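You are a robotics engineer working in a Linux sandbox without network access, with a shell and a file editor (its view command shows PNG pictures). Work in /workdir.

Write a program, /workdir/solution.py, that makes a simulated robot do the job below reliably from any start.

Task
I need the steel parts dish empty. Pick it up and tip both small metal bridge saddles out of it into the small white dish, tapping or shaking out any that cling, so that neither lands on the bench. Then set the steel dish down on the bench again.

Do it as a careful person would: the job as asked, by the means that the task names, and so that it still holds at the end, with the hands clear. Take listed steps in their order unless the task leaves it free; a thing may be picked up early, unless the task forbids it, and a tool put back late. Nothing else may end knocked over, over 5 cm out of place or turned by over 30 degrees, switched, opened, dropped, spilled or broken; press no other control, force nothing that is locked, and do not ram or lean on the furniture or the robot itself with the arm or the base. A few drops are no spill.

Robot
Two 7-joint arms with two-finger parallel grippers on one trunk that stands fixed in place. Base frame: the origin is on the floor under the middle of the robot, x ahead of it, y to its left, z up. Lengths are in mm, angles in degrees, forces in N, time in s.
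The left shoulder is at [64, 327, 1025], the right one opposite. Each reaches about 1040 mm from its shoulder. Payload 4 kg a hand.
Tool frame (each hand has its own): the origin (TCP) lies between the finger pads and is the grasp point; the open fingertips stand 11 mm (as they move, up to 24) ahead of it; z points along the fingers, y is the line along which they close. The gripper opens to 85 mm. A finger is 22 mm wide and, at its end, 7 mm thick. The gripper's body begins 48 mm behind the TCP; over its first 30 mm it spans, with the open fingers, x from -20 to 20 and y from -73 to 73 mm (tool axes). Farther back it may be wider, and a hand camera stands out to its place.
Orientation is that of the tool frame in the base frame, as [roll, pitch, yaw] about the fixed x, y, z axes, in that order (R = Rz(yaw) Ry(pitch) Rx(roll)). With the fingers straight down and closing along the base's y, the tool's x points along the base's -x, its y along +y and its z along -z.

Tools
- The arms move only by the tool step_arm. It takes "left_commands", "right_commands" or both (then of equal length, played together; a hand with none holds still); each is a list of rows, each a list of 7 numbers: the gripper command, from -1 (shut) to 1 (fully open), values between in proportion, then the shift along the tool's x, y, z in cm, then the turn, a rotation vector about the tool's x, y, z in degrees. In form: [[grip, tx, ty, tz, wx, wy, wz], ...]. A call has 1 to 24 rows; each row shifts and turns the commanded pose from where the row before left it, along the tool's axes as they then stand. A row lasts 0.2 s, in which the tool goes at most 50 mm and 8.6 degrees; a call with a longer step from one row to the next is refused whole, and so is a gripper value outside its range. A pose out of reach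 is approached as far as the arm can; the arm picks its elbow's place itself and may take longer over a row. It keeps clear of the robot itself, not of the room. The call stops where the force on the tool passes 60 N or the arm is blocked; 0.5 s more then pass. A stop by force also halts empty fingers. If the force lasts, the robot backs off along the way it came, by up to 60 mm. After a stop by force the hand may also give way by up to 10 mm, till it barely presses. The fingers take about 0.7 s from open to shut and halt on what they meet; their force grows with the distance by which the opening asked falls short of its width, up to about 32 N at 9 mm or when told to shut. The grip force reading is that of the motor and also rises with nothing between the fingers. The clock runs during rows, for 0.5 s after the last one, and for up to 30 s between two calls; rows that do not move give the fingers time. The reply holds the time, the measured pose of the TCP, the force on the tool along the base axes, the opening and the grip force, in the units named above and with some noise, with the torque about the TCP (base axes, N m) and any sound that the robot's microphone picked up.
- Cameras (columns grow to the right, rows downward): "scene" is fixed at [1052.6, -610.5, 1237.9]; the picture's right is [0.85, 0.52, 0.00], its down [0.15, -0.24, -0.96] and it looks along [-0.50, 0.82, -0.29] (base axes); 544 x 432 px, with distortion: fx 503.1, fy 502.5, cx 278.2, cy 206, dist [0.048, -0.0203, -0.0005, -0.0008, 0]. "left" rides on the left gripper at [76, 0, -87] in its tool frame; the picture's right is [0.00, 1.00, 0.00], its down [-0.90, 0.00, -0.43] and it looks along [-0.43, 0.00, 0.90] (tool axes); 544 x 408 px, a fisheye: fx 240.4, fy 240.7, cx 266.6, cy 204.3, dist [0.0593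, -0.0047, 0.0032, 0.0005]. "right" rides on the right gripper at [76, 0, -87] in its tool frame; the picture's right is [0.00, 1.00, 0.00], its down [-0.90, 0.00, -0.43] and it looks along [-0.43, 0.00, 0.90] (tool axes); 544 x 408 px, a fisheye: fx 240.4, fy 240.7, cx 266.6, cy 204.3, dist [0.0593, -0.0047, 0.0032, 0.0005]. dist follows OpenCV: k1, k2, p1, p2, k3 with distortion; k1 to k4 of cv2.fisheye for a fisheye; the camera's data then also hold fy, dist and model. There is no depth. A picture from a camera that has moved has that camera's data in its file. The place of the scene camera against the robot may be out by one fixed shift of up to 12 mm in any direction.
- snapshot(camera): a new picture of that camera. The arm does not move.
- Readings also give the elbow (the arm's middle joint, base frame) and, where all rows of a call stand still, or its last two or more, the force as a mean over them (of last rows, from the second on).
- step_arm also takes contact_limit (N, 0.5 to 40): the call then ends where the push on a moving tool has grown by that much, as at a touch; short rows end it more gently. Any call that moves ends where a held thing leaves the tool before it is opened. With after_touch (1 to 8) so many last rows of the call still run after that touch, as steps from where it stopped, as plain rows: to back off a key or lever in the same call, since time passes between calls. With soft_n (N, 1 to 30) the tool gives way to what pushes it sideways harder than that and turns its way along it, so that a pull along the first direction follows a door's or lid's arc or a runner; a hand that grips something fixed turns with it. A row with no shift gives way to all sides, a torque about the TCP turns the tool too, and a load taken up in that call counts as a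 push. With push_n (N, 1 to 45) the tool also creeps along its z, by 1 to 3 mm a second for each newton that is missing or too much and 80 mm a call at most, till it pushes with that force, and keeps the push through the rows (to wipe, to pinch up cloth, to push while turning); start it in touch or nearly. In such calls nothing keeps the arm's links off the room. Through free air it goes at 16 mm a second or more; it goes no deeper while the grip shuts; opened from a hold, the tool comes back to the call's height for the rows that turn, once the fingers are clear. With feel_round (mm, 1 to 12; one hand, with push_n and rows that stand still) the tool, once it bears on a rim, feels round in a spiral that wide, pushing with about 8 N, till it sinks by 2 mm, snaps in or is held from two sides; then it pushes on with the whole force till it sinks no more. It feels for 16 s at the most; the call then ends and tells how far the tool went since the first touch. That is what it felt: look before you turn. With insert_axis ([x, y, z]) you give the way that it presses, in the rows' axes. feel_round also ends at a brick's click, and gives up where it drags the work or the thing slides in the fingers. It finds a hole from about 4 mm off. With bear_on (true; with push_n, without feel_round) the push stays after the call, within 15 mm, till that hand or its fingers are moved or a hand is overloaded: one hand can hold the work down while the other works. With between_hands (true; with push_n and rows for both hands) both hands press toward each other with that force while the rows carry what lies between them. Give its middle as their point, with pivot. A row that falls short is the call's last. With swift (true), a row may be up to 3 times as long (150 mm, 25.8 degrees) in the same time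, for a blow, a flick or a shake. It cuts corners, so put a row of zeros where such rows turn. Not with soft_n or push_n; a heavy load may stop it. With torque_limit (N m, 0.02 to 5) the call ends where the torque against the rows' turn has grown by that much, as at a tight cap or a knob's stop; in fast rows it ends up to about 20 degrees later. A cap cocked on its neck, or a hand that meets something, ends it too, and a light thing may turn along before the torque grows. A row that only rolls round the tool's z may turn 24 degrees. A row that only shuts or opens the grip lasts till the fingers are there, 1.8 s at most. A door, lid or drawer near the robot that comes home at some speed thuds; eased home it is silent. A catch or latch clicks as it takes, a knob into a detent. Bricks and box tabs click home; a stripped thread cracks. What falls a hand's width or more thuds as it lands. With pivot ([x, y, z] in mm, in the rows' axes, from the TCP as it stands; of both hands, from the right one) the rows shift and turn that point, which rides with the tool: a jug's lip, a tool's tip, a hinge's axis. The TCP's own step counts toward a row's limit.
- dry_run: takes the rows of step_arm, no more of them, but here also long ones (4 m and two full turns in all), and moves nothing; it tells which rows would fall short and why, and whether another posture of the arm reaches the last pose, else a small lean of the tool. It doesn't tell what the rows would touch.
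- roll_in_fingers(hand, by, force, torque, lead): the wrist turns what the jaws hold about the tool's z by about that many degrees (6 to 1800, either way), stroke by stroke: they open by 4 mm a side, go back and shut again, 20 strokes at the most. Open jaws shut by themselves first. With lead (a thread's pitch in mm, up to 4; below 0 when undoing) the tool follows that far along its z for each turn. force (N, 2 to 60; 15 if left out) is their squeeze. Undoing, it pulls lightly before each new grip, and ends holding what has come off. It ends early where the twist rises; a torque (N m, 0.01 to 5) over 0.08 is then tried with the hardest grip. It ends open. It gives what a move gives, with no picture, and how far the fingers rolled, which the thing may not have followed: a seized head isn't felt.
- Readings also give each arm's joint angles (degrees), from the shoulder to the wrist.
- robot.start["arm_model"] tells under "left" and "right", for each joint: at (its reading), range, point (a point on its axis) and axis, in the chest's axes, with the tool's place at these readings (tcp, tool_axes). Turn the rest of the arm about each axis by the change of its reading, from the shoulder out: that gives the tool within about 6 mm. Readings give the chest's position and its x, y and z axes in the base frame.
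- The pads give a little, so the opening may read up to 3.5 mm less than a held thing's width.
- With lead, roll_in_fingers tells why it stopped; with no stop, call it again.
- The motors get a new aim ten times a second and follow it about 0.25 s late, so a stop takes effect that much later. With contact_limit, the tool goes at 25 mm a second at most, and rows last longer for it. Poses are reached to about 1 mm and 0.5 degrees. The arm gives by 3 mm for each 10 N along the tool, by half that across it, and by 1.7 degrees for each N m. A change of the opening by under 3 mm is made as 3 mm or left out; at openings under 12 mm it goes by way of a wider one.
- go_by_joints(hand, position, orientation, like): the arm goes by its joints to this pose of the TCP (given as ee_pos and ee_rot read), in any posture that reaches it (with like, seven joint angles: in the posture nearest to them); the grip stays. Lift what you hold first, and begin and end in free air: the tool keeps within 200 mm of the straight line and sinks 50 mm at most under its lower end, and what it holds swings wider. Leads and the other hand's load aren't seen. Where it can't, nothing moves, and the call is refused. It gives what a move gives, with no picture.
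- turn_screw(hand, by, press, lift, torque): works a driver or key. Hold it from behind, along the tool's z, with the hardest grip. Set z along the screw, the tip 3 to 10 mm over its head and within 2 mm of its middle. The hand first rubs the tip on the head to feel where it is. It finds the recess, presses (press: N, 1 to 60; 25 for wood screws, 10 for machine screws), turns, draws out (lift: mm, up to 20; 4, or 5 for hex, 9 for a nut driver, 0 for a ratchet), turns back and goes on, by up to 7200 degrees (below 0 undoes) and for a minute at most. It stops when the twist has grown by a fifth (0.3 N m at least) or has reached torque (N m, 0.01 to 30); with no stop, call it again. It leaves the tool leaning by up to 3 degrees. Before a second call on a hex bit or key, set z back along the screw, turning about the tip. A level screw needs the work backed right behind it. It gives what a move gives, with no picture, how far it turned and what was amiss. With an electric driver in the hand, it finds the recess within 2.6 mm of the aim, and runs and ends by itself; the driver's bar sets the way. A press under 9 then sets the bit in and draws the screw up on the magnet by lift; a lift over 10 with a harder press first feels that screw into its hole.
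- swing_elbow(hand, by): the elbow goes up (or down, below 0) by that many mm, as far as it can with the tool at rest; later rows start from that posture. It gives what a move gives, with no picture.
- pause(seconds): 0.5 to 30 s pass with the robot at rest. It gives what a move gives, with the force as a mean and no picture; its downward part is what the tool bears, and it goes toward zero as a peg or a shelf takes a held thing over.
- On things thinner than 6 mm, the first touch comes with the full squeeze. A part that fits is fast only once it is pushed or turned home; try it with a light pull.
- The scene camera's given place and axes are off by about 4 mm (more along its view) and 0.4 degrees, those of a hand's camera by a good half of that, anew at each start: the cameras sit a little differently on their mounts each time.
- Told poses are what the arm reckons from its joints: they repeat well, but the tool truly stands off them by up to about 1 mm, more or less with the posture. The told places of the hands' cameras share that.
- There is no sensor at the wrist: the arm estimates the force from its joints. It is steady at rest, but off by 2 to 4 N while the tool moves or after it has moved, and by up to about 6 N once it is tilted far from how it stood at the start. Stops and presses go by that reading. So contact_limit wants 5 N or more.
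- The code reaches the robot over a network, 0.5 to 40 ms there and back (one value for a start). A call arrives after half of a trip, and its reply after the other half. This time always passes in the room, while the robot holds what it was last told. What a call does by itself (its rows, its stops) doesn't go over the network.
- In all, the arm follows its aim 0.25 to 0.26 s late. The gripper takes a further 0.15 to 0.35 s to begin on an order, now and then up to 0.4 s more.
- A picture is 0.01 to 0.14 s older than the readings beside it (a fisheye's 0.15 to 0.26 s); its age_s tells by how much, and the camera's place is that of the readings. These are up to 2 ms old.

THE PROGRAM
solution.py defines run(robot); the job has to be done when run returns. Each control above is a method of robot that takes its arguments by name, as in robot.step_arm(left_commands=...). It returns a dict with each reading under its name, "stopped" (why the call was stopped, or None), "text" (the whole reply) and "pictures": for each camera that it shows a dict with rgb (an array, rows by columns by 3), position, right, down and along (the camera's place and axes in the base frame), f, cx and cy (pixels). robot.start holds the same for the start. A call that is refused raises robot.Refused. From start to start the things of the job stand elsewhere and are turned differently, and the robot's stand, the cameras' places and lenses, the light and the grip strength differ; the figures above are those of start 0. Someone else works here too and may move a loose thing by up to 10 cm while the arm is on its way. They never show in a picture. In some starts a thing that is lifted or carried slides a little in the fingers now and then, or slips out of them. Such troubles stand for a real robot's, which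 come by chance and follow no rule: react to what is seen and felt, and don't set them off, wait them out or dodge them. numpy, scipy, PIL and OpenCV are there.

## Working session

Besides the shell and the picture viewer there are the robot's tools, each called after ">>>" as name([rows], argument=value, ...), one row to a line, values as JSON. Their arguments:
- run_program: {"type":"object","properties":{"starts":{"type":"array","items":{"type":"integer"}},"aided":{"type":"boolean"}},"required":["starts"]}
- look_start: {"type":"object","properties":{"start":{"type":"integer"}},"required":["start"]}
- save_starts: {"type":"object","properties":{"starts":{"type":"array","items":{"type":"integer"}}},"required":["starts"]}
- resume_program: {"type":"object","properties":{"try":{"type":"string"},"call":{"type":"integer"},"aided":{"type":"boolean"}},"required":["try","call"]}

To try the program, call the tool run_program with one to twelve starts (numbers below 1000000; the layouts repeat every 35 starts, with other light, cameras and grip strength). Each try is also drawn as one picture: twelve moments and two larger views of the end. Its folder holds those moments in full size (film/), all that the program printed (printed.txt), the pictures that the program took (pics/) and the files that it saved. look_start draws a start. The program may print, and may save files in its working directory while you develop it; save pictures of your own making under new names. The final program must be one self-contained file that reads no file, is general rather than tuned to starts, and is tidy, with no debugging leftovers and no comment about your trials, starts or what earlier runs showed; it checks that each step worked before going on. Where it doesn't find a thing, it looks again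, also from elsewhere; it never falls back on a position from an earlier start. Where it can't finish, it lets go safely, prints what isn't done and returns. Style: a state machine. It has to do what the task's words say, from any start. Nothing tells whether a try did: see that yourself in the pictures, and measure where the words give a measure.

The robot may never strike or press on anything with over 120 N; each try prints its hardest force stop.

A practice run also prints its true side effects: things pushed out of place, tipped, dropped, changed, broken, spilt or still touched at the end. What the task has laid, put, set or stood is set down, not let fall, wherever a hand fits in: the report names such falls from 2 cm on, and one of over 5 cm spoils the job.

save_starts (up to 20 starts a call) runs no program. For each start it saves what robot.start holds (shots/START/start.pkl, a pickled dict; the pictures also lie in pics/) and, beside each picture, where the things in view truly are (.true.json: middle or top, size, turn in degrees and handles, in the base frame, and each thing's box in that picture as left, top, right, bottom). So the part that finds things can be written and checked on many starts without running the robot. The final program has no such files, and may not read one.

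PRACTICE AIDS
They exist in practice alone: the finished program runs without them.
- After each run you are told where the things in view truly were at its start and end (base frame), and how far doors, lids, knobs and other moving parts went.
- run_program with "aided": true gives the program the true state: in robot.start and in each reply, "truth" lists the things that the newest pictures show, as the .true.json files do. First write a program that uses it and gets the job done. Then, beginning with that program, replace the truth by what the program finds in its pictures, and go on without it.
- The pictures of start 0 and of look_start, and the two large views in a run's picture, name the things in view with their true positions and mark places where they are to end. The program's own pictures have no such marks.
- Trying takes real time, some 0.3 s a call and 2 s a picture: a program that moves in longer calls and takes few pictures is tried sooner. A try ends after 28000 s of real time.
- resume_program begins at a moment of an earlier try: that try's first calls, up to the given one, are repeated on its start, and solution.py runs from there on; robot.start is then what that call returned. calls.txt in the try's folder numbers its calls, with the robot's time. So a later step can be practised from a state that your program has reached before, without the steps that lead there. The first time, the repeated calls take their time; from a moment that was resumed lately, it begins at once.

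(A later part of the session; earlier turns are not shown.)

>>> run_program(starts=[3019,3020,3021,3022,3023,3024,3025,3026,3027,3028,3029,3030])

```text
start 3019: the program ran to its end; ended at 59 s after 48 calls; force stops 0; side effects: none; picture: runs/030_start3019/film.png
truly, at the start (base frame, mm): steel parts dish middle [850.0, -150.0, 865.0], turned -90.0 degrees; small oil dish middle [908.0, 142.0, 864.0], turned 137.0 degrees; bridge saddle middle [850.0, -165.0, 867.0], turned -90.0 degrees; bridge saddle middle [850.0, -135.0, 867.0], turned -90.0 degrees
truly, at the end (base frame, mm): steel parts dish middle [846.0, -150.0, 865.0], turned -88.0 degrees; small oil dish middle [908.0, 142.0, 864.0], turned 137.0 degrees; bridge saddle middle [903.0, 160.0, 864.0], turned 31.0 degrees; bridge saddle middle [900.0, 144.0, 857.0], turned -13.0 degrees; stained rag middle [1078.0, 196.0, 880.0], its own corners [[1061.0, 287.0, 854.0], [1027.0, 116.0, 855.0], [1100.0, 107.0, 857.0], [1128.0, 256.0, 853.0]], 71% lying open; maple offcut middle [1088.0, 204.0, 880.0], turned -100.0 degrees; truss rod wrench middle [1086.0, 44.0, 858.0], turned -90.0 degrees; neck rest middle [1150.0, 152.0, 877.0], turned -90.0 degrees; low e tuning key middle [1092.0, 362.0, 884.0], turned to 0.0 degrees (shut 0.0, open 360.0); felt polishing wheel middle [1167.0, 85.0, 867.0], turned to -0.0 degrees (shut 0.0, open 360.0); yellow duster middle [842.0, 468.0, 851.0], its own corners [[708.0, 605.0, 851.0], [704.0, 345.0, 851.0], [967.0, 337.0, 851.0], [971.0, 598.0, 851.0]], 100% lying open; a string tuning key middle [1096.0, 398.0, 884.0], turned to 0.0 degrees (shut 0.0, open 360.0); black bench mat middle [1183.0, 234.0, 851.0], turned -90.0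 degrees; small oil bottle middle [1219.0, 142.0, 878.0], turned -90.0 degrees; d string tuning key middle [1099.0, 434.0, 884.0], turned to 0.0 degrees (shut 0.0, open 360.0); white plug adapter middle [1241.0, 185.0, 907.0], turned 115.0 degrees
truly, parts that move: felt polishing wheel turns from 0 (shut) to 360 (open) degrees: -0 at the start, -0 to -0 on the way, -0 at the end; low e tuning key turns from 0 (shut) to 360 (open) degrees: 0 at the start, 0 to 0 on the way, 0 at the end; a string tuning key turns from 0 (shut) to 360 (open) degrees: 0 at the start, 0 to 0 on the way, 0 at the end; d string tuning key turns from 0 (shut) to 360 (open) degrees: 0 at the start, 0 to 0 on the way, 0 at the end
Done: the steel dish stands empty; saddles are seen in the white dish and none beside it.

start 3020: the program ran to its end; ended at 56 s after 42 calls; force stops 0; side effects: none; picture: runs/030_start3020/film.png
truly, at the start (base frame, mm): steel parts dish middle [850.0, -150.0, 865.0], turned -90.0 degrees; small oil dish middle [748.0, 66.0, 864.0], turned -57.0 degrees; bridge saddle middle [850.0, -165.0, 867.0], turned -90.0 degrees; bridge saddle middle [850.0, -135.0, 867.0], turned -90.0 degrees
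truly, at the end (base frame, mm): steel parts dish middle [848.0, -149.0, 865.0], turned -86.0 degrees; small oil dish middle [748.0, 66.0, 864.0], turned -57.0 degrees; bridge saddle middle [742.0, 66.0, 864.0], turned 162.0 degrees; bridge saddle middle [736.0, 60.0, 859.0], turned -77.0 degrees; truss rod wrench middle [1086.0, 44.0, 858.0], turned -90.0 degrees; stained rag middle [1078.0, 196.0, 880.0], its own corners [[1061.0, 287.0, 854.0], [1027.0, 116.0, 855.0], [1100.0, 107.0, 857.0], [1128.0, 256.0, 853.0]], 71% lying open
truly, parts that move: felt polishing wheel turns from 0 (shut) to 360 (open) degrees: -0 at the start, -0 to -0 on the way, -0 at the end; low e tuning key turns from 0 (shut) to 360 (open) degrees: 0 at the start, 0 to 0 on the way, 0 at the end
Done: the steel dish stands empty; saddles are seen in the white dish and none beside it.

start 3021: the program ran to its end; ended at 55 s after 42 calls; force stops 0; side effects: none; picture: runs/030_start3021/film.png
truly, at the start (base frame, mm): steel parts dish middle [900.0, -100.0, 865.0], turned -90.0 degrees; small oil dish middle [809.0, 122.0, 864.0], turned -43.0 degrees; bridge saddle middle [900.0, -115.0, 867.0], turned -90.0 degrees; bridge saddle middle [900.0, -85.0, 867.0], turned -90.0 degrees
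truly, at the end (base frame, mm): steel parts dish middle [900.0, -98.0, 865.0], turned -87.0 degrees; small oil dish middle [809.0, 122.0, 864.0], turned -43.0 degrees; bridge saddle middle [802.0, 111.0, 857.0], turned 42.0 degrees; bridge saddle middle [808.0, 135.0, 857.0], turned 170.0 degrees; truss rod wrench middle [1136.0, 94.0, 858.0], turned -90.0 degrees; stained rag middle [1128.0, 246.0, 880.0], its own corners [[1111.0, 337.0, 854.0], [1077.0, 166.0, 855.0], [1150.0, 157.0, 857.0], [1178.0, 306.0, 853.0]], 71% lying open
truly, parts that move: felt polishing wheel turns from 0 (shut) to 360 (open) degrees: -0 at the start, -0 to -0 on the way, -0 at the end; low e tuning key turns from 0 (shut) to 360 (open) degrees: 0 at the start, 0 to 0 on the way, 0 at the end
Done: the steel dish stands empty; saddles are seen in the white dish and none beside it.

start 3022: the program ran to its end; ended at 84 s after 55 calls; force stops 0; side effects: none; picture: runs/030_start3022/film.png
truly, at the start (base frame, mm): steel parts dish middle [900.0, -100.0, 865.0], turned -90.0 degrees; small oil dish middle [840.0, 180.0, 864.0], turned 82.0 degrees; bridge saddle middle [900.0, -115.0, 867.0], turned -90.0 degrees; bridge saddle middle [900.0, -85.0, 867.0], turned -90.0 degrees
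truly, at the end (base frame, mm): steel parts dish middle [899.0, -105.0, 865.0], turned -92.0 degrees; small oil dish middle [813.0, 123.0, 864.0], turned 90.0 degrees; bridge saddle middle [816.0, 124.0, 857.0], turned 162.0 degrees; bridge saddle middle [801.0, 120.0, 857.0], turned -2.0 degrees; truss rod wrench middle [1136.0, 94.0, 858.0], turned -90.0 degrees; stained rag middle [1128.0, 246.0, 880.0], its own corners [[1111.0, 338.0, 854.0], [1077.0, 166.0, 855.0], [1150.0, 157.0, 857.0], [1178.0, 306.0, 853.0]], 71% lying open
truly, parts that move: low e tuning key turns from 0 (shut) to 360 (open) degrees: 0 at the start, 0 to 0 on the way, 0 at the end; felt polishing wheel turns from 0 (shut) to 360 (open) degrees: -0 at the start, -0 to -0 on the way, -0 at the end; a string tuning key turns from 0 (shut) to 360 (open) degrees: 0 at the start, 0 to 0 on the way, 0 at the end
Done: the steel dish stands empty; saddles are seen in the white dish and none beside it.

start 3023: the program ran to its end; ended at 54 s after 42 calls; force stops 0; side effects: none; picture: runs/030_start3023/film.png
truly, at the start (base frame, mm): steel parts dish middle [800.0, -100.0, 865.0], turned -90.0 degrees; small oil dish middle [880.0, 152.0, 864.0], turned 2.0 degrees; bridge saddle middle [800.0, -115.0, 867.0], turned -90.0 degrees; bridge saddle middle [800.0, -85.0, 867.0], turned -90.0 degrees
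truly, at the end (base frame, mm): steel parts dish middle [801.0, -101.0, 865.0], turned -101.0 degrees; small oil dish middle [880.0, 152.0, 864.0], turned 2.0 degrees; bridge saddle middle [875.0, 162.0, 857.0], turned -68.0 degrees; bridge saddle middle [867.0, 147.0, 859.0], turned 112.0 degrees; stained rag middle [1028.0, 246.0, 880.0], its own corners [[1011.0, 338.0, 854.0], [977.0, 166.0, 855.0], [1050.0, 157.0, 857.0], [1078.0, 306.0, 853.0]], 71% lying open; truss rod wrench middle [1036.0, 94.0, 858.0], turned -90.0 degrees; neck rest middle [1100.0, 202.0, 877.0], turned -90.0 degrees; felt polishing wheel middle [1117.0, 135.0, 867.0], turned to -0.0 degrees (shut 0.0, open 360.0); low e tuning key middle [1042.0, 412.0, 884.0], turned to 0.0 degrees (shut 0.0, open 360.0); grey ruled work mat middle [1085.0, -50.0, 854.0], turned -90.0 degrees; black bench mat middle [1133.0, 284.0, 851.0], turned -90.0 degrees; small oil bottle middle [1169.0, 192.0, 878.0], turned -90.0 degrees; white plug adapter middle [1191.0, 236.0, 907.0], turned 115.0 degrees; a string tuning key middle [1046.0, 448.0, 884.0], turned to 0.0 degrees (shut 0.0, open 360.0); cordless rotary tool middle [1196.0, 158.0, 881.0], turned 106.0 degrees; long blue microfibre cloth middle [1190.0, 106.0, 869.0]
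truly, parts that move: fan rotor turns from 0 (shut) to 360 (open) degrees: -0 at the start, -0 to -0 on the way, -0 at the end; fan head turns from -20 (shut) to 20 (open) degrees: 0 at the start, 0 to 0 on the way, 0 at the end; felt polishing wheel turns from 0 (shut) to 360 (open) degrees: -0 at the start, -0 to -0 on the way, -0 at the end; low e tuning key turns from 0 (shut) to 360 (open) degrees: 0 at the start, 0 to 0 on the way, 0 at the end; a string tuning key turns from 0 (shut) to 360 (open) degrees: 0 at the start, 0 to 0 on the way, 0 at the end; rotary tool switch slides from 0 (shut) to 8 (open) mm: 0 at the start, 0 to 0 on the way, 0 at the end
Done: the steel dish stands empty; saddles are seen in the white dish and none beside it.

start 3024: the program ran to its end; ended at 60 s after 48 calls; force stops 0; side effects: none; picture: runs/030_start3024/film.png
truly, at the start (base frame, mm): steel parts dish middle [900.0, -150.0, 865.0], turned -90.0 degrees; small oil dish middle [907.0, 167.0, 864.0], turned -112.0 degrees; bridge saddle middle [900.0, -165.0, 867.0], turned -90.0 degrees; bridge saddle middle [900.0, -135.0, 867.0], turned -90.0 degrees
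truly, at the end (base frame, mm): steel parts dish middle [897.0, -146.0, 865.0], turned -80.0 degrees; small oil dish middle [907.0, 168.0, 864.0], turned -112.0 degrees; bridge saddle middle [896.0, 160.0, 857.0], turned 36.0 degrees; bridge saddle middle [891.0, 176.0, 860.0], turned 150.0 degrees; stained rag middle [1128.0, 196.0, 880.0], its own corners [[1111.0, 287.0, 854.0], [1077.0, 116.0, 855.0], [1150.0, 107.0, 857.0], [1178.0, 256.0, 853.0]], 71% lying open; maple offcut middle [1138.0, 204.0, 880.0], turned -100.0 degrees; yellow duster middle [892.0, 468.0, 851.0], its own corners [[758.0, 605.0, 851.0], [754.0, 345.0, 851.0], [1017.0, 337.0, 851.0], [1021.0, 598.0, 851.0]], 100% lying open; truss rod wrench middle [1136.0, 44.0, 858.0], turned -90.0 degrees; low e tuning key middle [1142.0, 362.0, 884.0], turned to 0.0 degrees (shut 0.0, open 360.0); neck rest middle [1200.0, 152.0, 877.0], turned -90.0 degrees; a string tuning key middle [1146.0, 398.0, 884.0], turned to 0.0 degrees (shut 0.0, open 360.0); felt polishing wheel middle [1217.0, 85.0, 867.0], turned to -0.0 degrees (shut 0.0, open 360.0); d string tuning key middle [1149.0, 434.0, 884.0], turned to 0.0 degrees (shut 0.0, open 360.0); black bench mat middle [1233.0, 234.0, 851.0], turned -90.0 degrees; small oil bottle middle [1269.0, 142.0, 878.0], turned -90.0 degrees
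truly, parts that move: low e tuning key turns from 0 (shut) to 360 (open) degrees: 0 at the start, 0 to 0 on the way, 0 at the end; a string tuning key turns from 0 (shut) to 360 (open) degrees: 0 at the start, 0 to 0 on the way, 0 at the end; d string tuning key turns from 0 (shut) to 360 (open) degrees: 0 at the start, 0 to 0 on the way, 0 at the end; felt polishing wheel turns from 0 (shut) to 360 (open) degrees: -0 at the start, -0 to -0 on the way, -0 at the end
Done: the steel dish stands empty; saddles are seen in the white dish and none beside it.

start 3025: the program ran to its end; ended at 135 s after 110 calls; force stops 0; side effects: none; picture: runs/030_start3025/film.png
truly, at the start (base frame, mm): steel parts dish middle [900.0, -150.0, 865.0], turned -90.0 degrees; small oil dish middle [903.0, 110.0, 864.0], turned 36.0 degrees; bridge saddle middle [900.0, -165.0, 867.0], turned -90.0 degrees; bridge saddle middle [900.0, -135.0, 867.0], turned -90.0 degrees
truly, at the end (base frame, mm): steel parts dish middle [895.0, -148.0, 865.0], turned 30.0 degrees; small oil dish middle [941.0, 178.0, 864.0], turned 33.0 degrees; bridge saddle middle [989.0, -46.0, 853.0], turned 115.0 degrees; bridge saddle middle [1056.0, -116.0, 856.0], turned 107.0 degrees; stained rag middle [1128.0, 196.0, 880.0], its own corners [[1111.0, 288.0, 854.0], [1077.0, 116.0, 855.0], [1150.0, 107.0, 857.0], [1178.0, 256.0, 853.0]], 71% lying open; maple offcut middle [1138.0, 204.0, 880.0], turned -100.0 degrees; truss rod wrench middle [1136.0, 44.0, 858.0], turned -90.0 degrees; yellow duster middle [892.0, 468.0, 851.0], its own corners [[758.0, 605.0, 851.0], [754.0, 345.0, 851.0], [1017.0, 338.0, 851.0], [1021.0, 598.0, 851.0]], 100% lying open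; low e tuning key middle [1142.0, 362.0, 884.0], turned to 0.0 degrees (shut 0.0, open 360.0); neck rest middle [1200.0, 152.0, 877.0], turned -90.0 degrees; a string tuning key middle [1146.0, 398.0, 884.0], turned to 0.0 degrees (shut 0.0, open 360.0); felt polishing wheel middle [1217.0, 85.0, 867.0], turned to -0.0 degrees (shut 0.0, open 360.0); black bench mat middle [1233.0, 234.0, 851.0], turned -90.0 degrees; d string tuning key middle [1149.0, 434.0, 884.0], turned to 0.0 degrees (shut 0.0, open 360.0); small oil bottle middle [1269.0, 142.0, 878.0], turned -90.0 degrees; white plug adapter middle [1291.0, 186.0, 907.0], turned 115.0 degrees
truly, parts that move: low e tuning key turns from 0 (shut) to 360 (open) degrees: 0 at the start, 0 to 0 on the way, 0 at the end; felt polishing wheel turns from 0 (shut) to 360 (open) degrees: -0 at the start, -0 to -0 on the way, -0 at the end; a string tuning key turns from 0 (shut) to 360 (open) degrees: 0 at the start, 0 to 0 on the way, 0 at the end; d string tuning key turns from 0 (shut) to 360 (open) degrees: 0 at the start, 0 to 0 on the way, 0 at the end
The steel dish has slid in the fingers; setting it down for a new grip.
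Trouble in TILT: stopped in row 10 (left hand): the held thing left the tool; the commanded pose is now the measured one
The steel dish fell while tipped; a saddle may have been thrown out of sight.
Trouble in LEVEL: stopped in row 14 (left hand): the held thing left the tool; the commanded pose is now the measured one
Not done: the steel dish stands empty, but no saddle is seen in the white dish.

start 3026: the program ran to its end; ended at 85 s after 71 calls; force stops 0; side effects: none; picture: runs/030_start3026/film.png
truly, at the start (base frame, mm): steel parts dish middle [850.0, -50.0, 865.0], turned -90.0 degrees; small oil dish middle [818.0, 297.0, 864.0], turned -155.0 degrees; bridge saddle middle [850.0, -65.0, 867.0], turned -90.0 degrees; bridge saddle middle [850.0, -35.0, 867.0], turned -90.0 degrees
truly, at the end (base frame, mm): steel parts dish middle [851.0, -49.0, 865.0], turned -96.0 degrees; small oil dish middle [818.0, 297.0, 864.0], turned -155.0 degrees; bridge saddle middle [812.0, 309.0, 857.0], turned -39.0 degrees; bridge saddle middle [811.0, 291.0, 857.0], turned 129.0 degrees; yellow duster middle [842.0, 568.0, 851.0], its own corners [[708.0, 705.0, 851.0], [704.0, 445.0, 851.0], [967.0, 437.0, 851.0], [971.0, 698.0, 851.0]], 100% lying open; stained rag middle [1078.0, 296.0, 880.0], its own corners [[1061.0, 387.0, 854.0], [1027.0, 216.0, 855.0], [1100.0, 207.0, 857.0], [1128.0, 356.0, 853.0]], 71% lying open; maple offcut middle [1088.0, 304.0, 880.0], turned -100.0 degrees; truss rod wrench middle [1086.0, 144.0, 858.0], turned -90.0 degrees; low e tuning key middle [1092.0, 462.0, 884.0], turned to 0.0 degrees (shut 0.0, open 360.0); neck rest middle [1150.0, 252.0, 877.0], turned -90.0 degrees; a string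 tuning key middle [1096.0, 498.0, 884.0], turned to 0.0 degrees (shut 0.0, open 360.0); d string tuning key middle [1099.0, 534.0, 884.0], turned to 0.0 degrees (shut 0.0, open 360.0); felt polishing wheel middle [1167.0, 185.0, 867.0], turned to -0.0 degrees (shut 0.0, open 360.0)
truly, parts that move: low e tuning key turns from 0 (shut) to 360 (open) degrees: 0 at the start, 0 to 0 on the way, 0 at the end; a string tuning key turns from 0 (shut) to 360 (open) degrees: 0 at the start, 0 to 0 on the way, 0 at the end; d string tuning key turns from 0 (shut) to 360 (open) degrees: 0 at the start, 0 to 0 on the way, 0 at the end; felt polishing wheel turns from 0 (shut) to 360 (open) degrees: -0 at the start, -0 to -0 on the way, -0 at the end
The steel dish has slid in the fingers; setting it down for a new grip.
Done: the steel dish stands empty; saddles are seen in the white dish and none beside it.

start 3027: the program ran to its end; ended at 83 s after 66 calls; force stops 0; side effects: none; picture: runs/030_start3027/film.png
truly, at the start (base frame, mm): steel parts dish middle [850.0, -50.0, 865.0], turned -90.0 degrees; small oil dish middle [868.0, 197.0, 864.0], turned 168.0 degrees; bridge saddle middle [850.0, -65.0, 867.0], turned -90.0 degrees; bridge saddle middle [850.0, -35.0, 867.0], turned -90.0 degrees
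truly, at the end (base frame, mm): steel parts dish middle [846.0, -52.0, 865.0], turned -94.0 degrees; small oil dish middle [869.0, 199.0, 864.0], turned 168.0 degrees; bridge saddle middle [854.0, 209.0, 860.0], turned -31.0 degrees; bridge saddle middle [867.0, 201.0, 857.0], turned 153.0 degrees; stained rag middle [1078.0, 296.0, 880.0], its own corners [[1061.0, 388.0, 854.0], [1027.0, 216.0, 855.0], [1100.0, 207.0, 857.0], [1128.0, 356.0, 853.0]], 71% lying open; truss rod wrench middle [1086.0, 144.0, 858.0], turned -90.0 degrees; maple offcut middle [1088.0, 304.0, 880.0], turned -100.0 degrees; neck rest middle [1150.0, 252.0, 877.0], turned -90.0 degrees; felt polishing wheel middle [1167.0, 185.0, 867.0], turned to -0.0 degrees (shut 0.0, open 360.0); low e tuning key middle [1092.0, 462.0, 884.0], turned to 0.0 degrees (shut 0.0, open 360.0); grey ruled work mat middle [1135.0, 0.0, 854.0], turned -90.0 degrees; yellow duster middle [842.0, 568.0, 851.0], its own corners [[708.0, 705.0, 851.0], [704.0, 445.0, 851.0], [967.0, 438.0, 851.0], [971.0, 698.0, 851.0]], 100% lying open; black bench mat middle [1183.0, 334.0, 851.0], turned -90.0 degrees; small oil bottle middle [1219.0, 242.0, 878.0], turned -90.0 degrees; a string tuning key middle [1096.0, 498.0, 884.0], turned to 0.0 degrees (shut 0.0, open 360.0); shim packet middle [1195.0, 34.0, 858.0], turned -70.0 degrees
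truly, parts that move: low e tuning key turns from 0 (shut) to 360 (open) degrees: 0 at the start, 0 to 0 on the way, 0 at the end; a string tuning key turns from 0 (shut) to 360 (open) degrees: 0 at the start, 0 to 0 on the way, 0 at the end; d string tuning key turns from 0 (shut) to 360 (open) degrees: 0 at the start, 0 to 0 on the way, 0 at the end; felt polishing wheel turns from 0 (shut) to 360 (open) degrees: -0 at the start, -0 to -0 on the way, -0 at the end
The steel dish has slid in the fingers; setting it down for a new grip.
Done: the steel dish stands empty; saddles are seen in the white dish and none beside it.

start 3028: the program ran to its end; ended at 55 s after 42 calls; force stops 0; side effects: none; picture: runs/030_start3028/film.png
truly, at the start (base frame, mm): steel parts dish middle [800.0, -100.0, 865.0], turned -90.0 degrees; small oil dish middle [798.0, 129.0, 864.0], turned 156.0 degrees; bridge saddle middle [800.0, -115.0, 867.0], turned -90.0 degrees; bridge saddle middle [800.0, -85.0, 867.0], turned -90.0 degrees
truly, at the end (base frame, mm): steel parts dish middle [801.0, -100.0, 865.0], turned -83.0 degrees; small oil dish middle [798.0, 129.0, 864.0], turned 156.0 degrees; bridge saddle middle [788.0, 136.0, 857.0], turned 92.0 degrees; bridge saddle middle [785.0, 121.0, 860.0], turned -170.0 degrees; truss rod wrench middle [1036.0, 94.0, 858.0], turned -90.0 degrees; stained rag middle [1028.0, 246.0, 880.0], its own corners [[1011.0, 338.0, 854.0], [977.0, 166.0, 855.0], [1050.0, 157.0, 857.0], [1078.0, 306.0, 853.0]], 71% lying open; neck rest middle [1100.0, 202.0, 877.0], turned -90.0 degrees; felt polishing wheel middle [1117.0, 135.0, 867.0], turned to -0.0 degrees (shut 0.0, open 360.0); grey ruled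 work mat middle [1085.0, -50.0, 854.0], turned -90.0 degrees; low e tuning key middle [1042.0, 412.0, 884.0], turned to 0.0 degrees (shut 0.0, open 360.0)
truly, parts that move: felt polishing wheel turns from 0 (shut) to 360 (open) degrees: -0 at the start, -0 to -0 on the way, -0 at the end; low e tuning key turns from 0 (shut) to 360 (open) degrees: 0 at the start, 0 to 0 on the way, 0 at the end; a string tuning key turns from 0 (shut) to 360 (open) degrees: 0 at the start, 0 to 0 on the way, 0 at the end
Done: the steel dish stands empty; saddles are seen in the white dish and none beside it.

start 3029: the program ran to its end; ended at 63 s after 53 calls; force stops 0; side effects: none; picture: runs/030_start3029/film.png
truly, at the start (base frame, mm): steel parts dish middle [850.0, -100.0, 865.0], turned -90.0 degrees; small oil dish middle [730.0, 262.0, 864.0], turned -90.0 degrees; bridge saddle middle [850.0, -115.0, 867.0], turned -90.0 degrees
truly, at the end (base frame, mm): steel parts dish middle [849.0, -99.0, 865.0], turned -87.0 degrees; small oil dish middle [730.0, 262.0, 864.0], turned -90.0 degrees; bridge saddle middle [738.0, 264.0, 857.0], turned 17.0 degrees; bridge saddle middle [722.0, 264.0, 859.0], turned -25.0 degrees; yellow duster middle [842.0, 518.0, 851.0], its own corners [[708.0, 655.0, 851.0], [704.0, 395.0, 851.0], [967.0, 388.0, 851.0], [971.0, 648.0, 851.0]], 100% lying open; stained rag middle [1078.0, 246.0, 880.0], its own corners [[1061.0, 338.0, 854.0], [1027.0, 166.0, 855.0], [1100.0, 157.0, 857.0], [1128.0, 306.0, 853.0]], 71% lying open; maple offcut middle [1088.0, 254.0, 880.0], turned -100.0 degrees
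truly, parts that move: low e tuning key turns from 0 (shut) to 360 (open) degrees: 0 at the start, 0 to 0 on the way, 0 at the end; felt polishing wheel turns from 0 (shut) to 360 (open) degrees: -0 at the start, -0 to -0 on the way, -0 at the end; a string tuning key turns from 0 (shut) to 360 (open) degrees: 0 at the start, 0 to 0 on the way, 0 at the end; d string tuning key turns from 0 (shut) to 360 (open) degrees: 0 at the start, 0 to 0 on the way, 0 at the end
Done: the steel dish stands empty; saddles are seen in the white dish and none beside it.

start 3030: the program ran to its end; ended at 76 s after 60 calls; force stops 0; side effects: none; picture: runs/030_start3030/film.png
truly, at the start (base frame, mm): steel parts dish middle [850.0, -50.0, 865.0], turned -90.0 degrees; small oil dish middle [822.0, 106.0, 864.0], turned -106.0 degrees; bridge saddle middle [850.0, -65.0, 867.0], turned -90.0 degrees; bridge saddle middle [850.0, -35.0, 867.0], turned -90.0 degrees
truly, at the end (base frame, mm): steel parts dish middle [849.0, -52.0, 865.0], turned -79.0 degrees; small oil dish middle [822.0, 106.0, 864.0], turned -106.0 degrees; bridge saddle middle [835.0, 102.0, 859.0], turned -25.0 degrees; bridge saddle middle [819.0, 104.0, 857.0], turned -9.0 degrees; truss rod wrench middle [1086.0, 144.0, 858.0], turned -90.0 degrees; stained rag middle [1078.0, 296.0, 880.0], its own corners [[1061.0, 387.0, 854.0], [1027.0, 216.0, 855.0], [1100.0, 207.0, 857.0], [1128.0, 356.0, 853.0]], 71% lying open; grey ruled work mat middle [1135.0, 0.0, 854.0], turned -90.0 degrees; felt polishing wheel middle [1167.0, 185.0, 867.0], turned to -0.0 degrees (shut 0.0, open 360.0); neck rest middle [1150.0, 252.0, 877.0], turned -90.0 degrees; electric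 guitar middle [1152.0, 90.0, 885.0], turned -90.0 degrees
truly, parts that move: felt polishing wheel turns from 0 (shut) to 360 (open) degrees: -0 at the start, -0 to -0 on the way, -0 at the end; rotary tool switch slides from 0 (shut) to 8 (open) mm: 0 at the start, 0 to 0 on the way, 0 at the end
The steel dish has slid in the fingers; setting it down for a new grip.
Done: the steel dish stands empty; saddles are seen in the white dish and none beside it.
```

```bash
cd /workdir && md5sum solution.py && cat src/*.py | md5sum && ls runs | tail -15
```

```text
8308d5eaa1aac7c0f01fbd18802223ca  solution.py
8308d5eaa1aac7c0f01fbd18802223ca  -
029_start3016
029_start3017
029_start3018
030_start3019
030_start3020
030_start3021
030_start3022
030_start3023
030_start3024
030_start3025
030_start3026
030_start3027
030_start3028
030_start3029
030_start3030
```

View /workdir/runs/030_start3025/film.png

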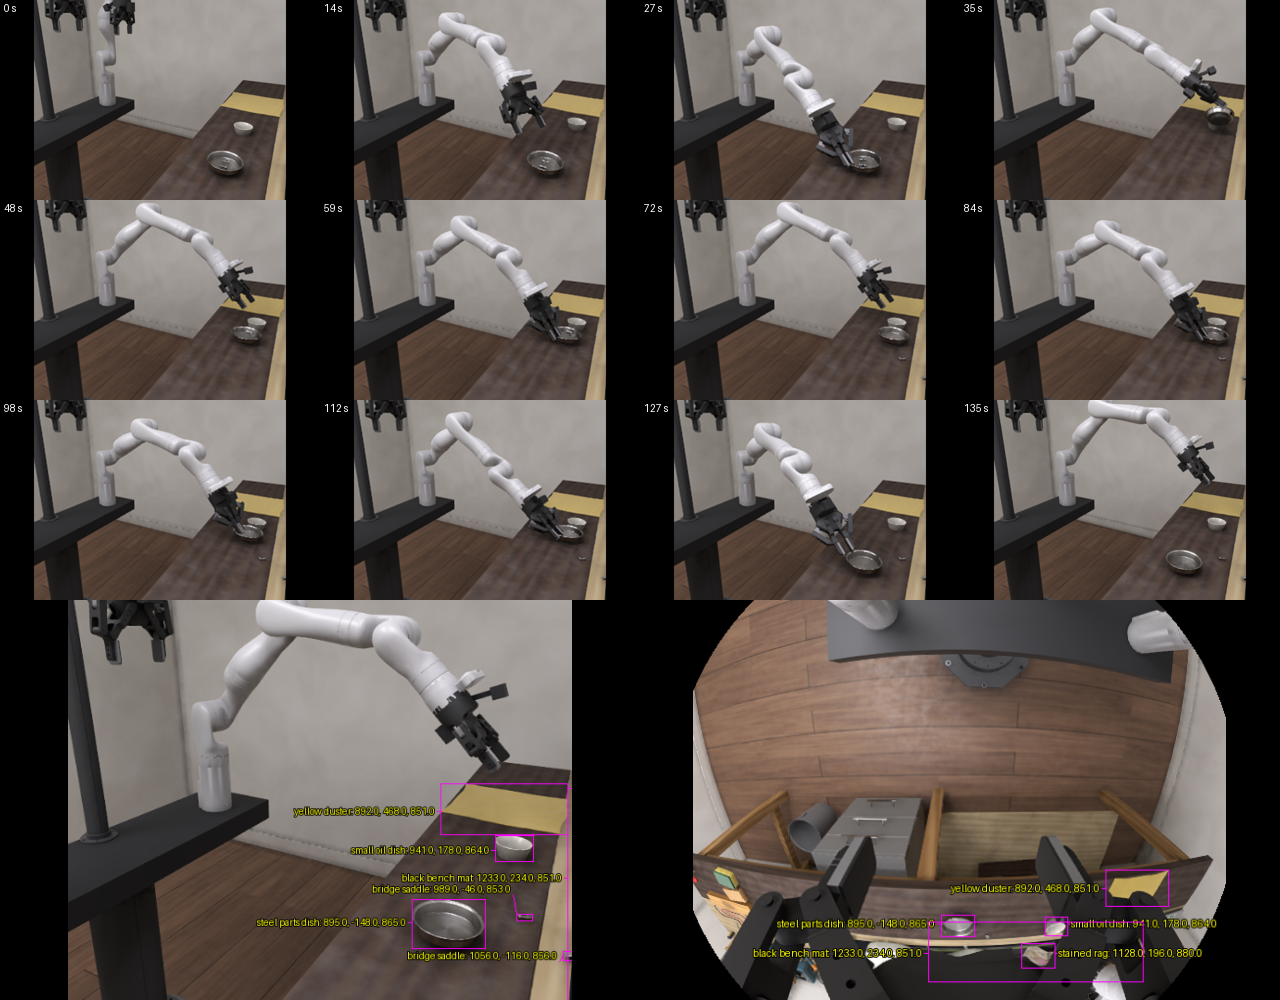

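```bash
cd /workdir && cat runs/030_start3025/printed.txt | head -60; echo; cat runs/030_start3025/calls.txt | cut -c1-200 | head -70
```

```text
The steel dish has slid in the fingers; setting it down for a new grip.
Trouble in TILT: stopped in row 10 (left hand): the held thing left the tool; the commanded pose is now the measured one
The steel dish fell while tipped; a saddle may have been thrown out of sight.
Trouble in LEVEL: stopped in row 14 (left hand): the held thing left the tool; the commanded pose is now the measured one
Not done: the steel dish stands empty, but no saddle is seen in the white dish.

1 8.0 s go_by_joints
2 9.2 s step_arm
3 9.2 s snapshot
4 10.4 s step_arm
5 10.4 s snapshot
6 11.8 s step_arm
7 11.8 s snapshot
8 14.3 s step_arm
9 14.4 s snapshot
10 15.7 s step_arm
11 15.7 s snapshot
12 17.6 s step_arm
13 17.6 s snapshot
14 19.3 s step_arm
15 20.6 s step_arm
16 24.1 s step_arm
17 24.8 s step_arm
18 26.6 s step_arm
19 26.6 s snapshot
20 28.2 s step_arm
21 28.2 s snapshot
22 28.4 s snapshot
23 30.2 s step_arm
24 30.2 s snapshot
25 32.2 s step_arm
26 32.2 s snapshot
27 35.0 s step_arm
28 35.0 s snapshot
29 38.0 s step_arm
30 39.4 s step_arm
31 41.8 s step_arm
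32 44.0 s step_arm
33 45.5 s step_arm
34 47.6 s step_arm
35 47.6 s snapshot
36 48.8 s step_arm
37 48.8 s snapshot
38 50.2 s step_arm
39 50.3 s snapshot
40 51.6 s step_arm
41 51.6 s snapshot
42 53.7 s step_arm
43 53.7 s snapshot
44 55.7 s step_arm
45 57.2 s step_arm
46 59.3 s step_arm
47 60.0 s step_arm
48 61.5 s step_arm
49 61.6 s snapshot
50 63.6 s step_arm
51 63.6 s snapshot
52 66.3 s step_arm
53 68.5 s step_arm
54 70.1 s step_arm
55 72.4 s step_arm
56 72.4 s snapshot
57 73.8 s step_arm
58 73.8 s snapshot
59 75.2 s step_arm
60 75.2 s snapshot
61 76.5 s step_arm
62 76.6 s snapshot
63 78.7 s step_arm
64 78.7 s snapshot
65 80.4 s step_arm
66 81.9 s step_arm
67 84.1 s step_arm
68 84.8 s step_arm
69 86.6 s step_arm
70 86.6 s snapshot
```

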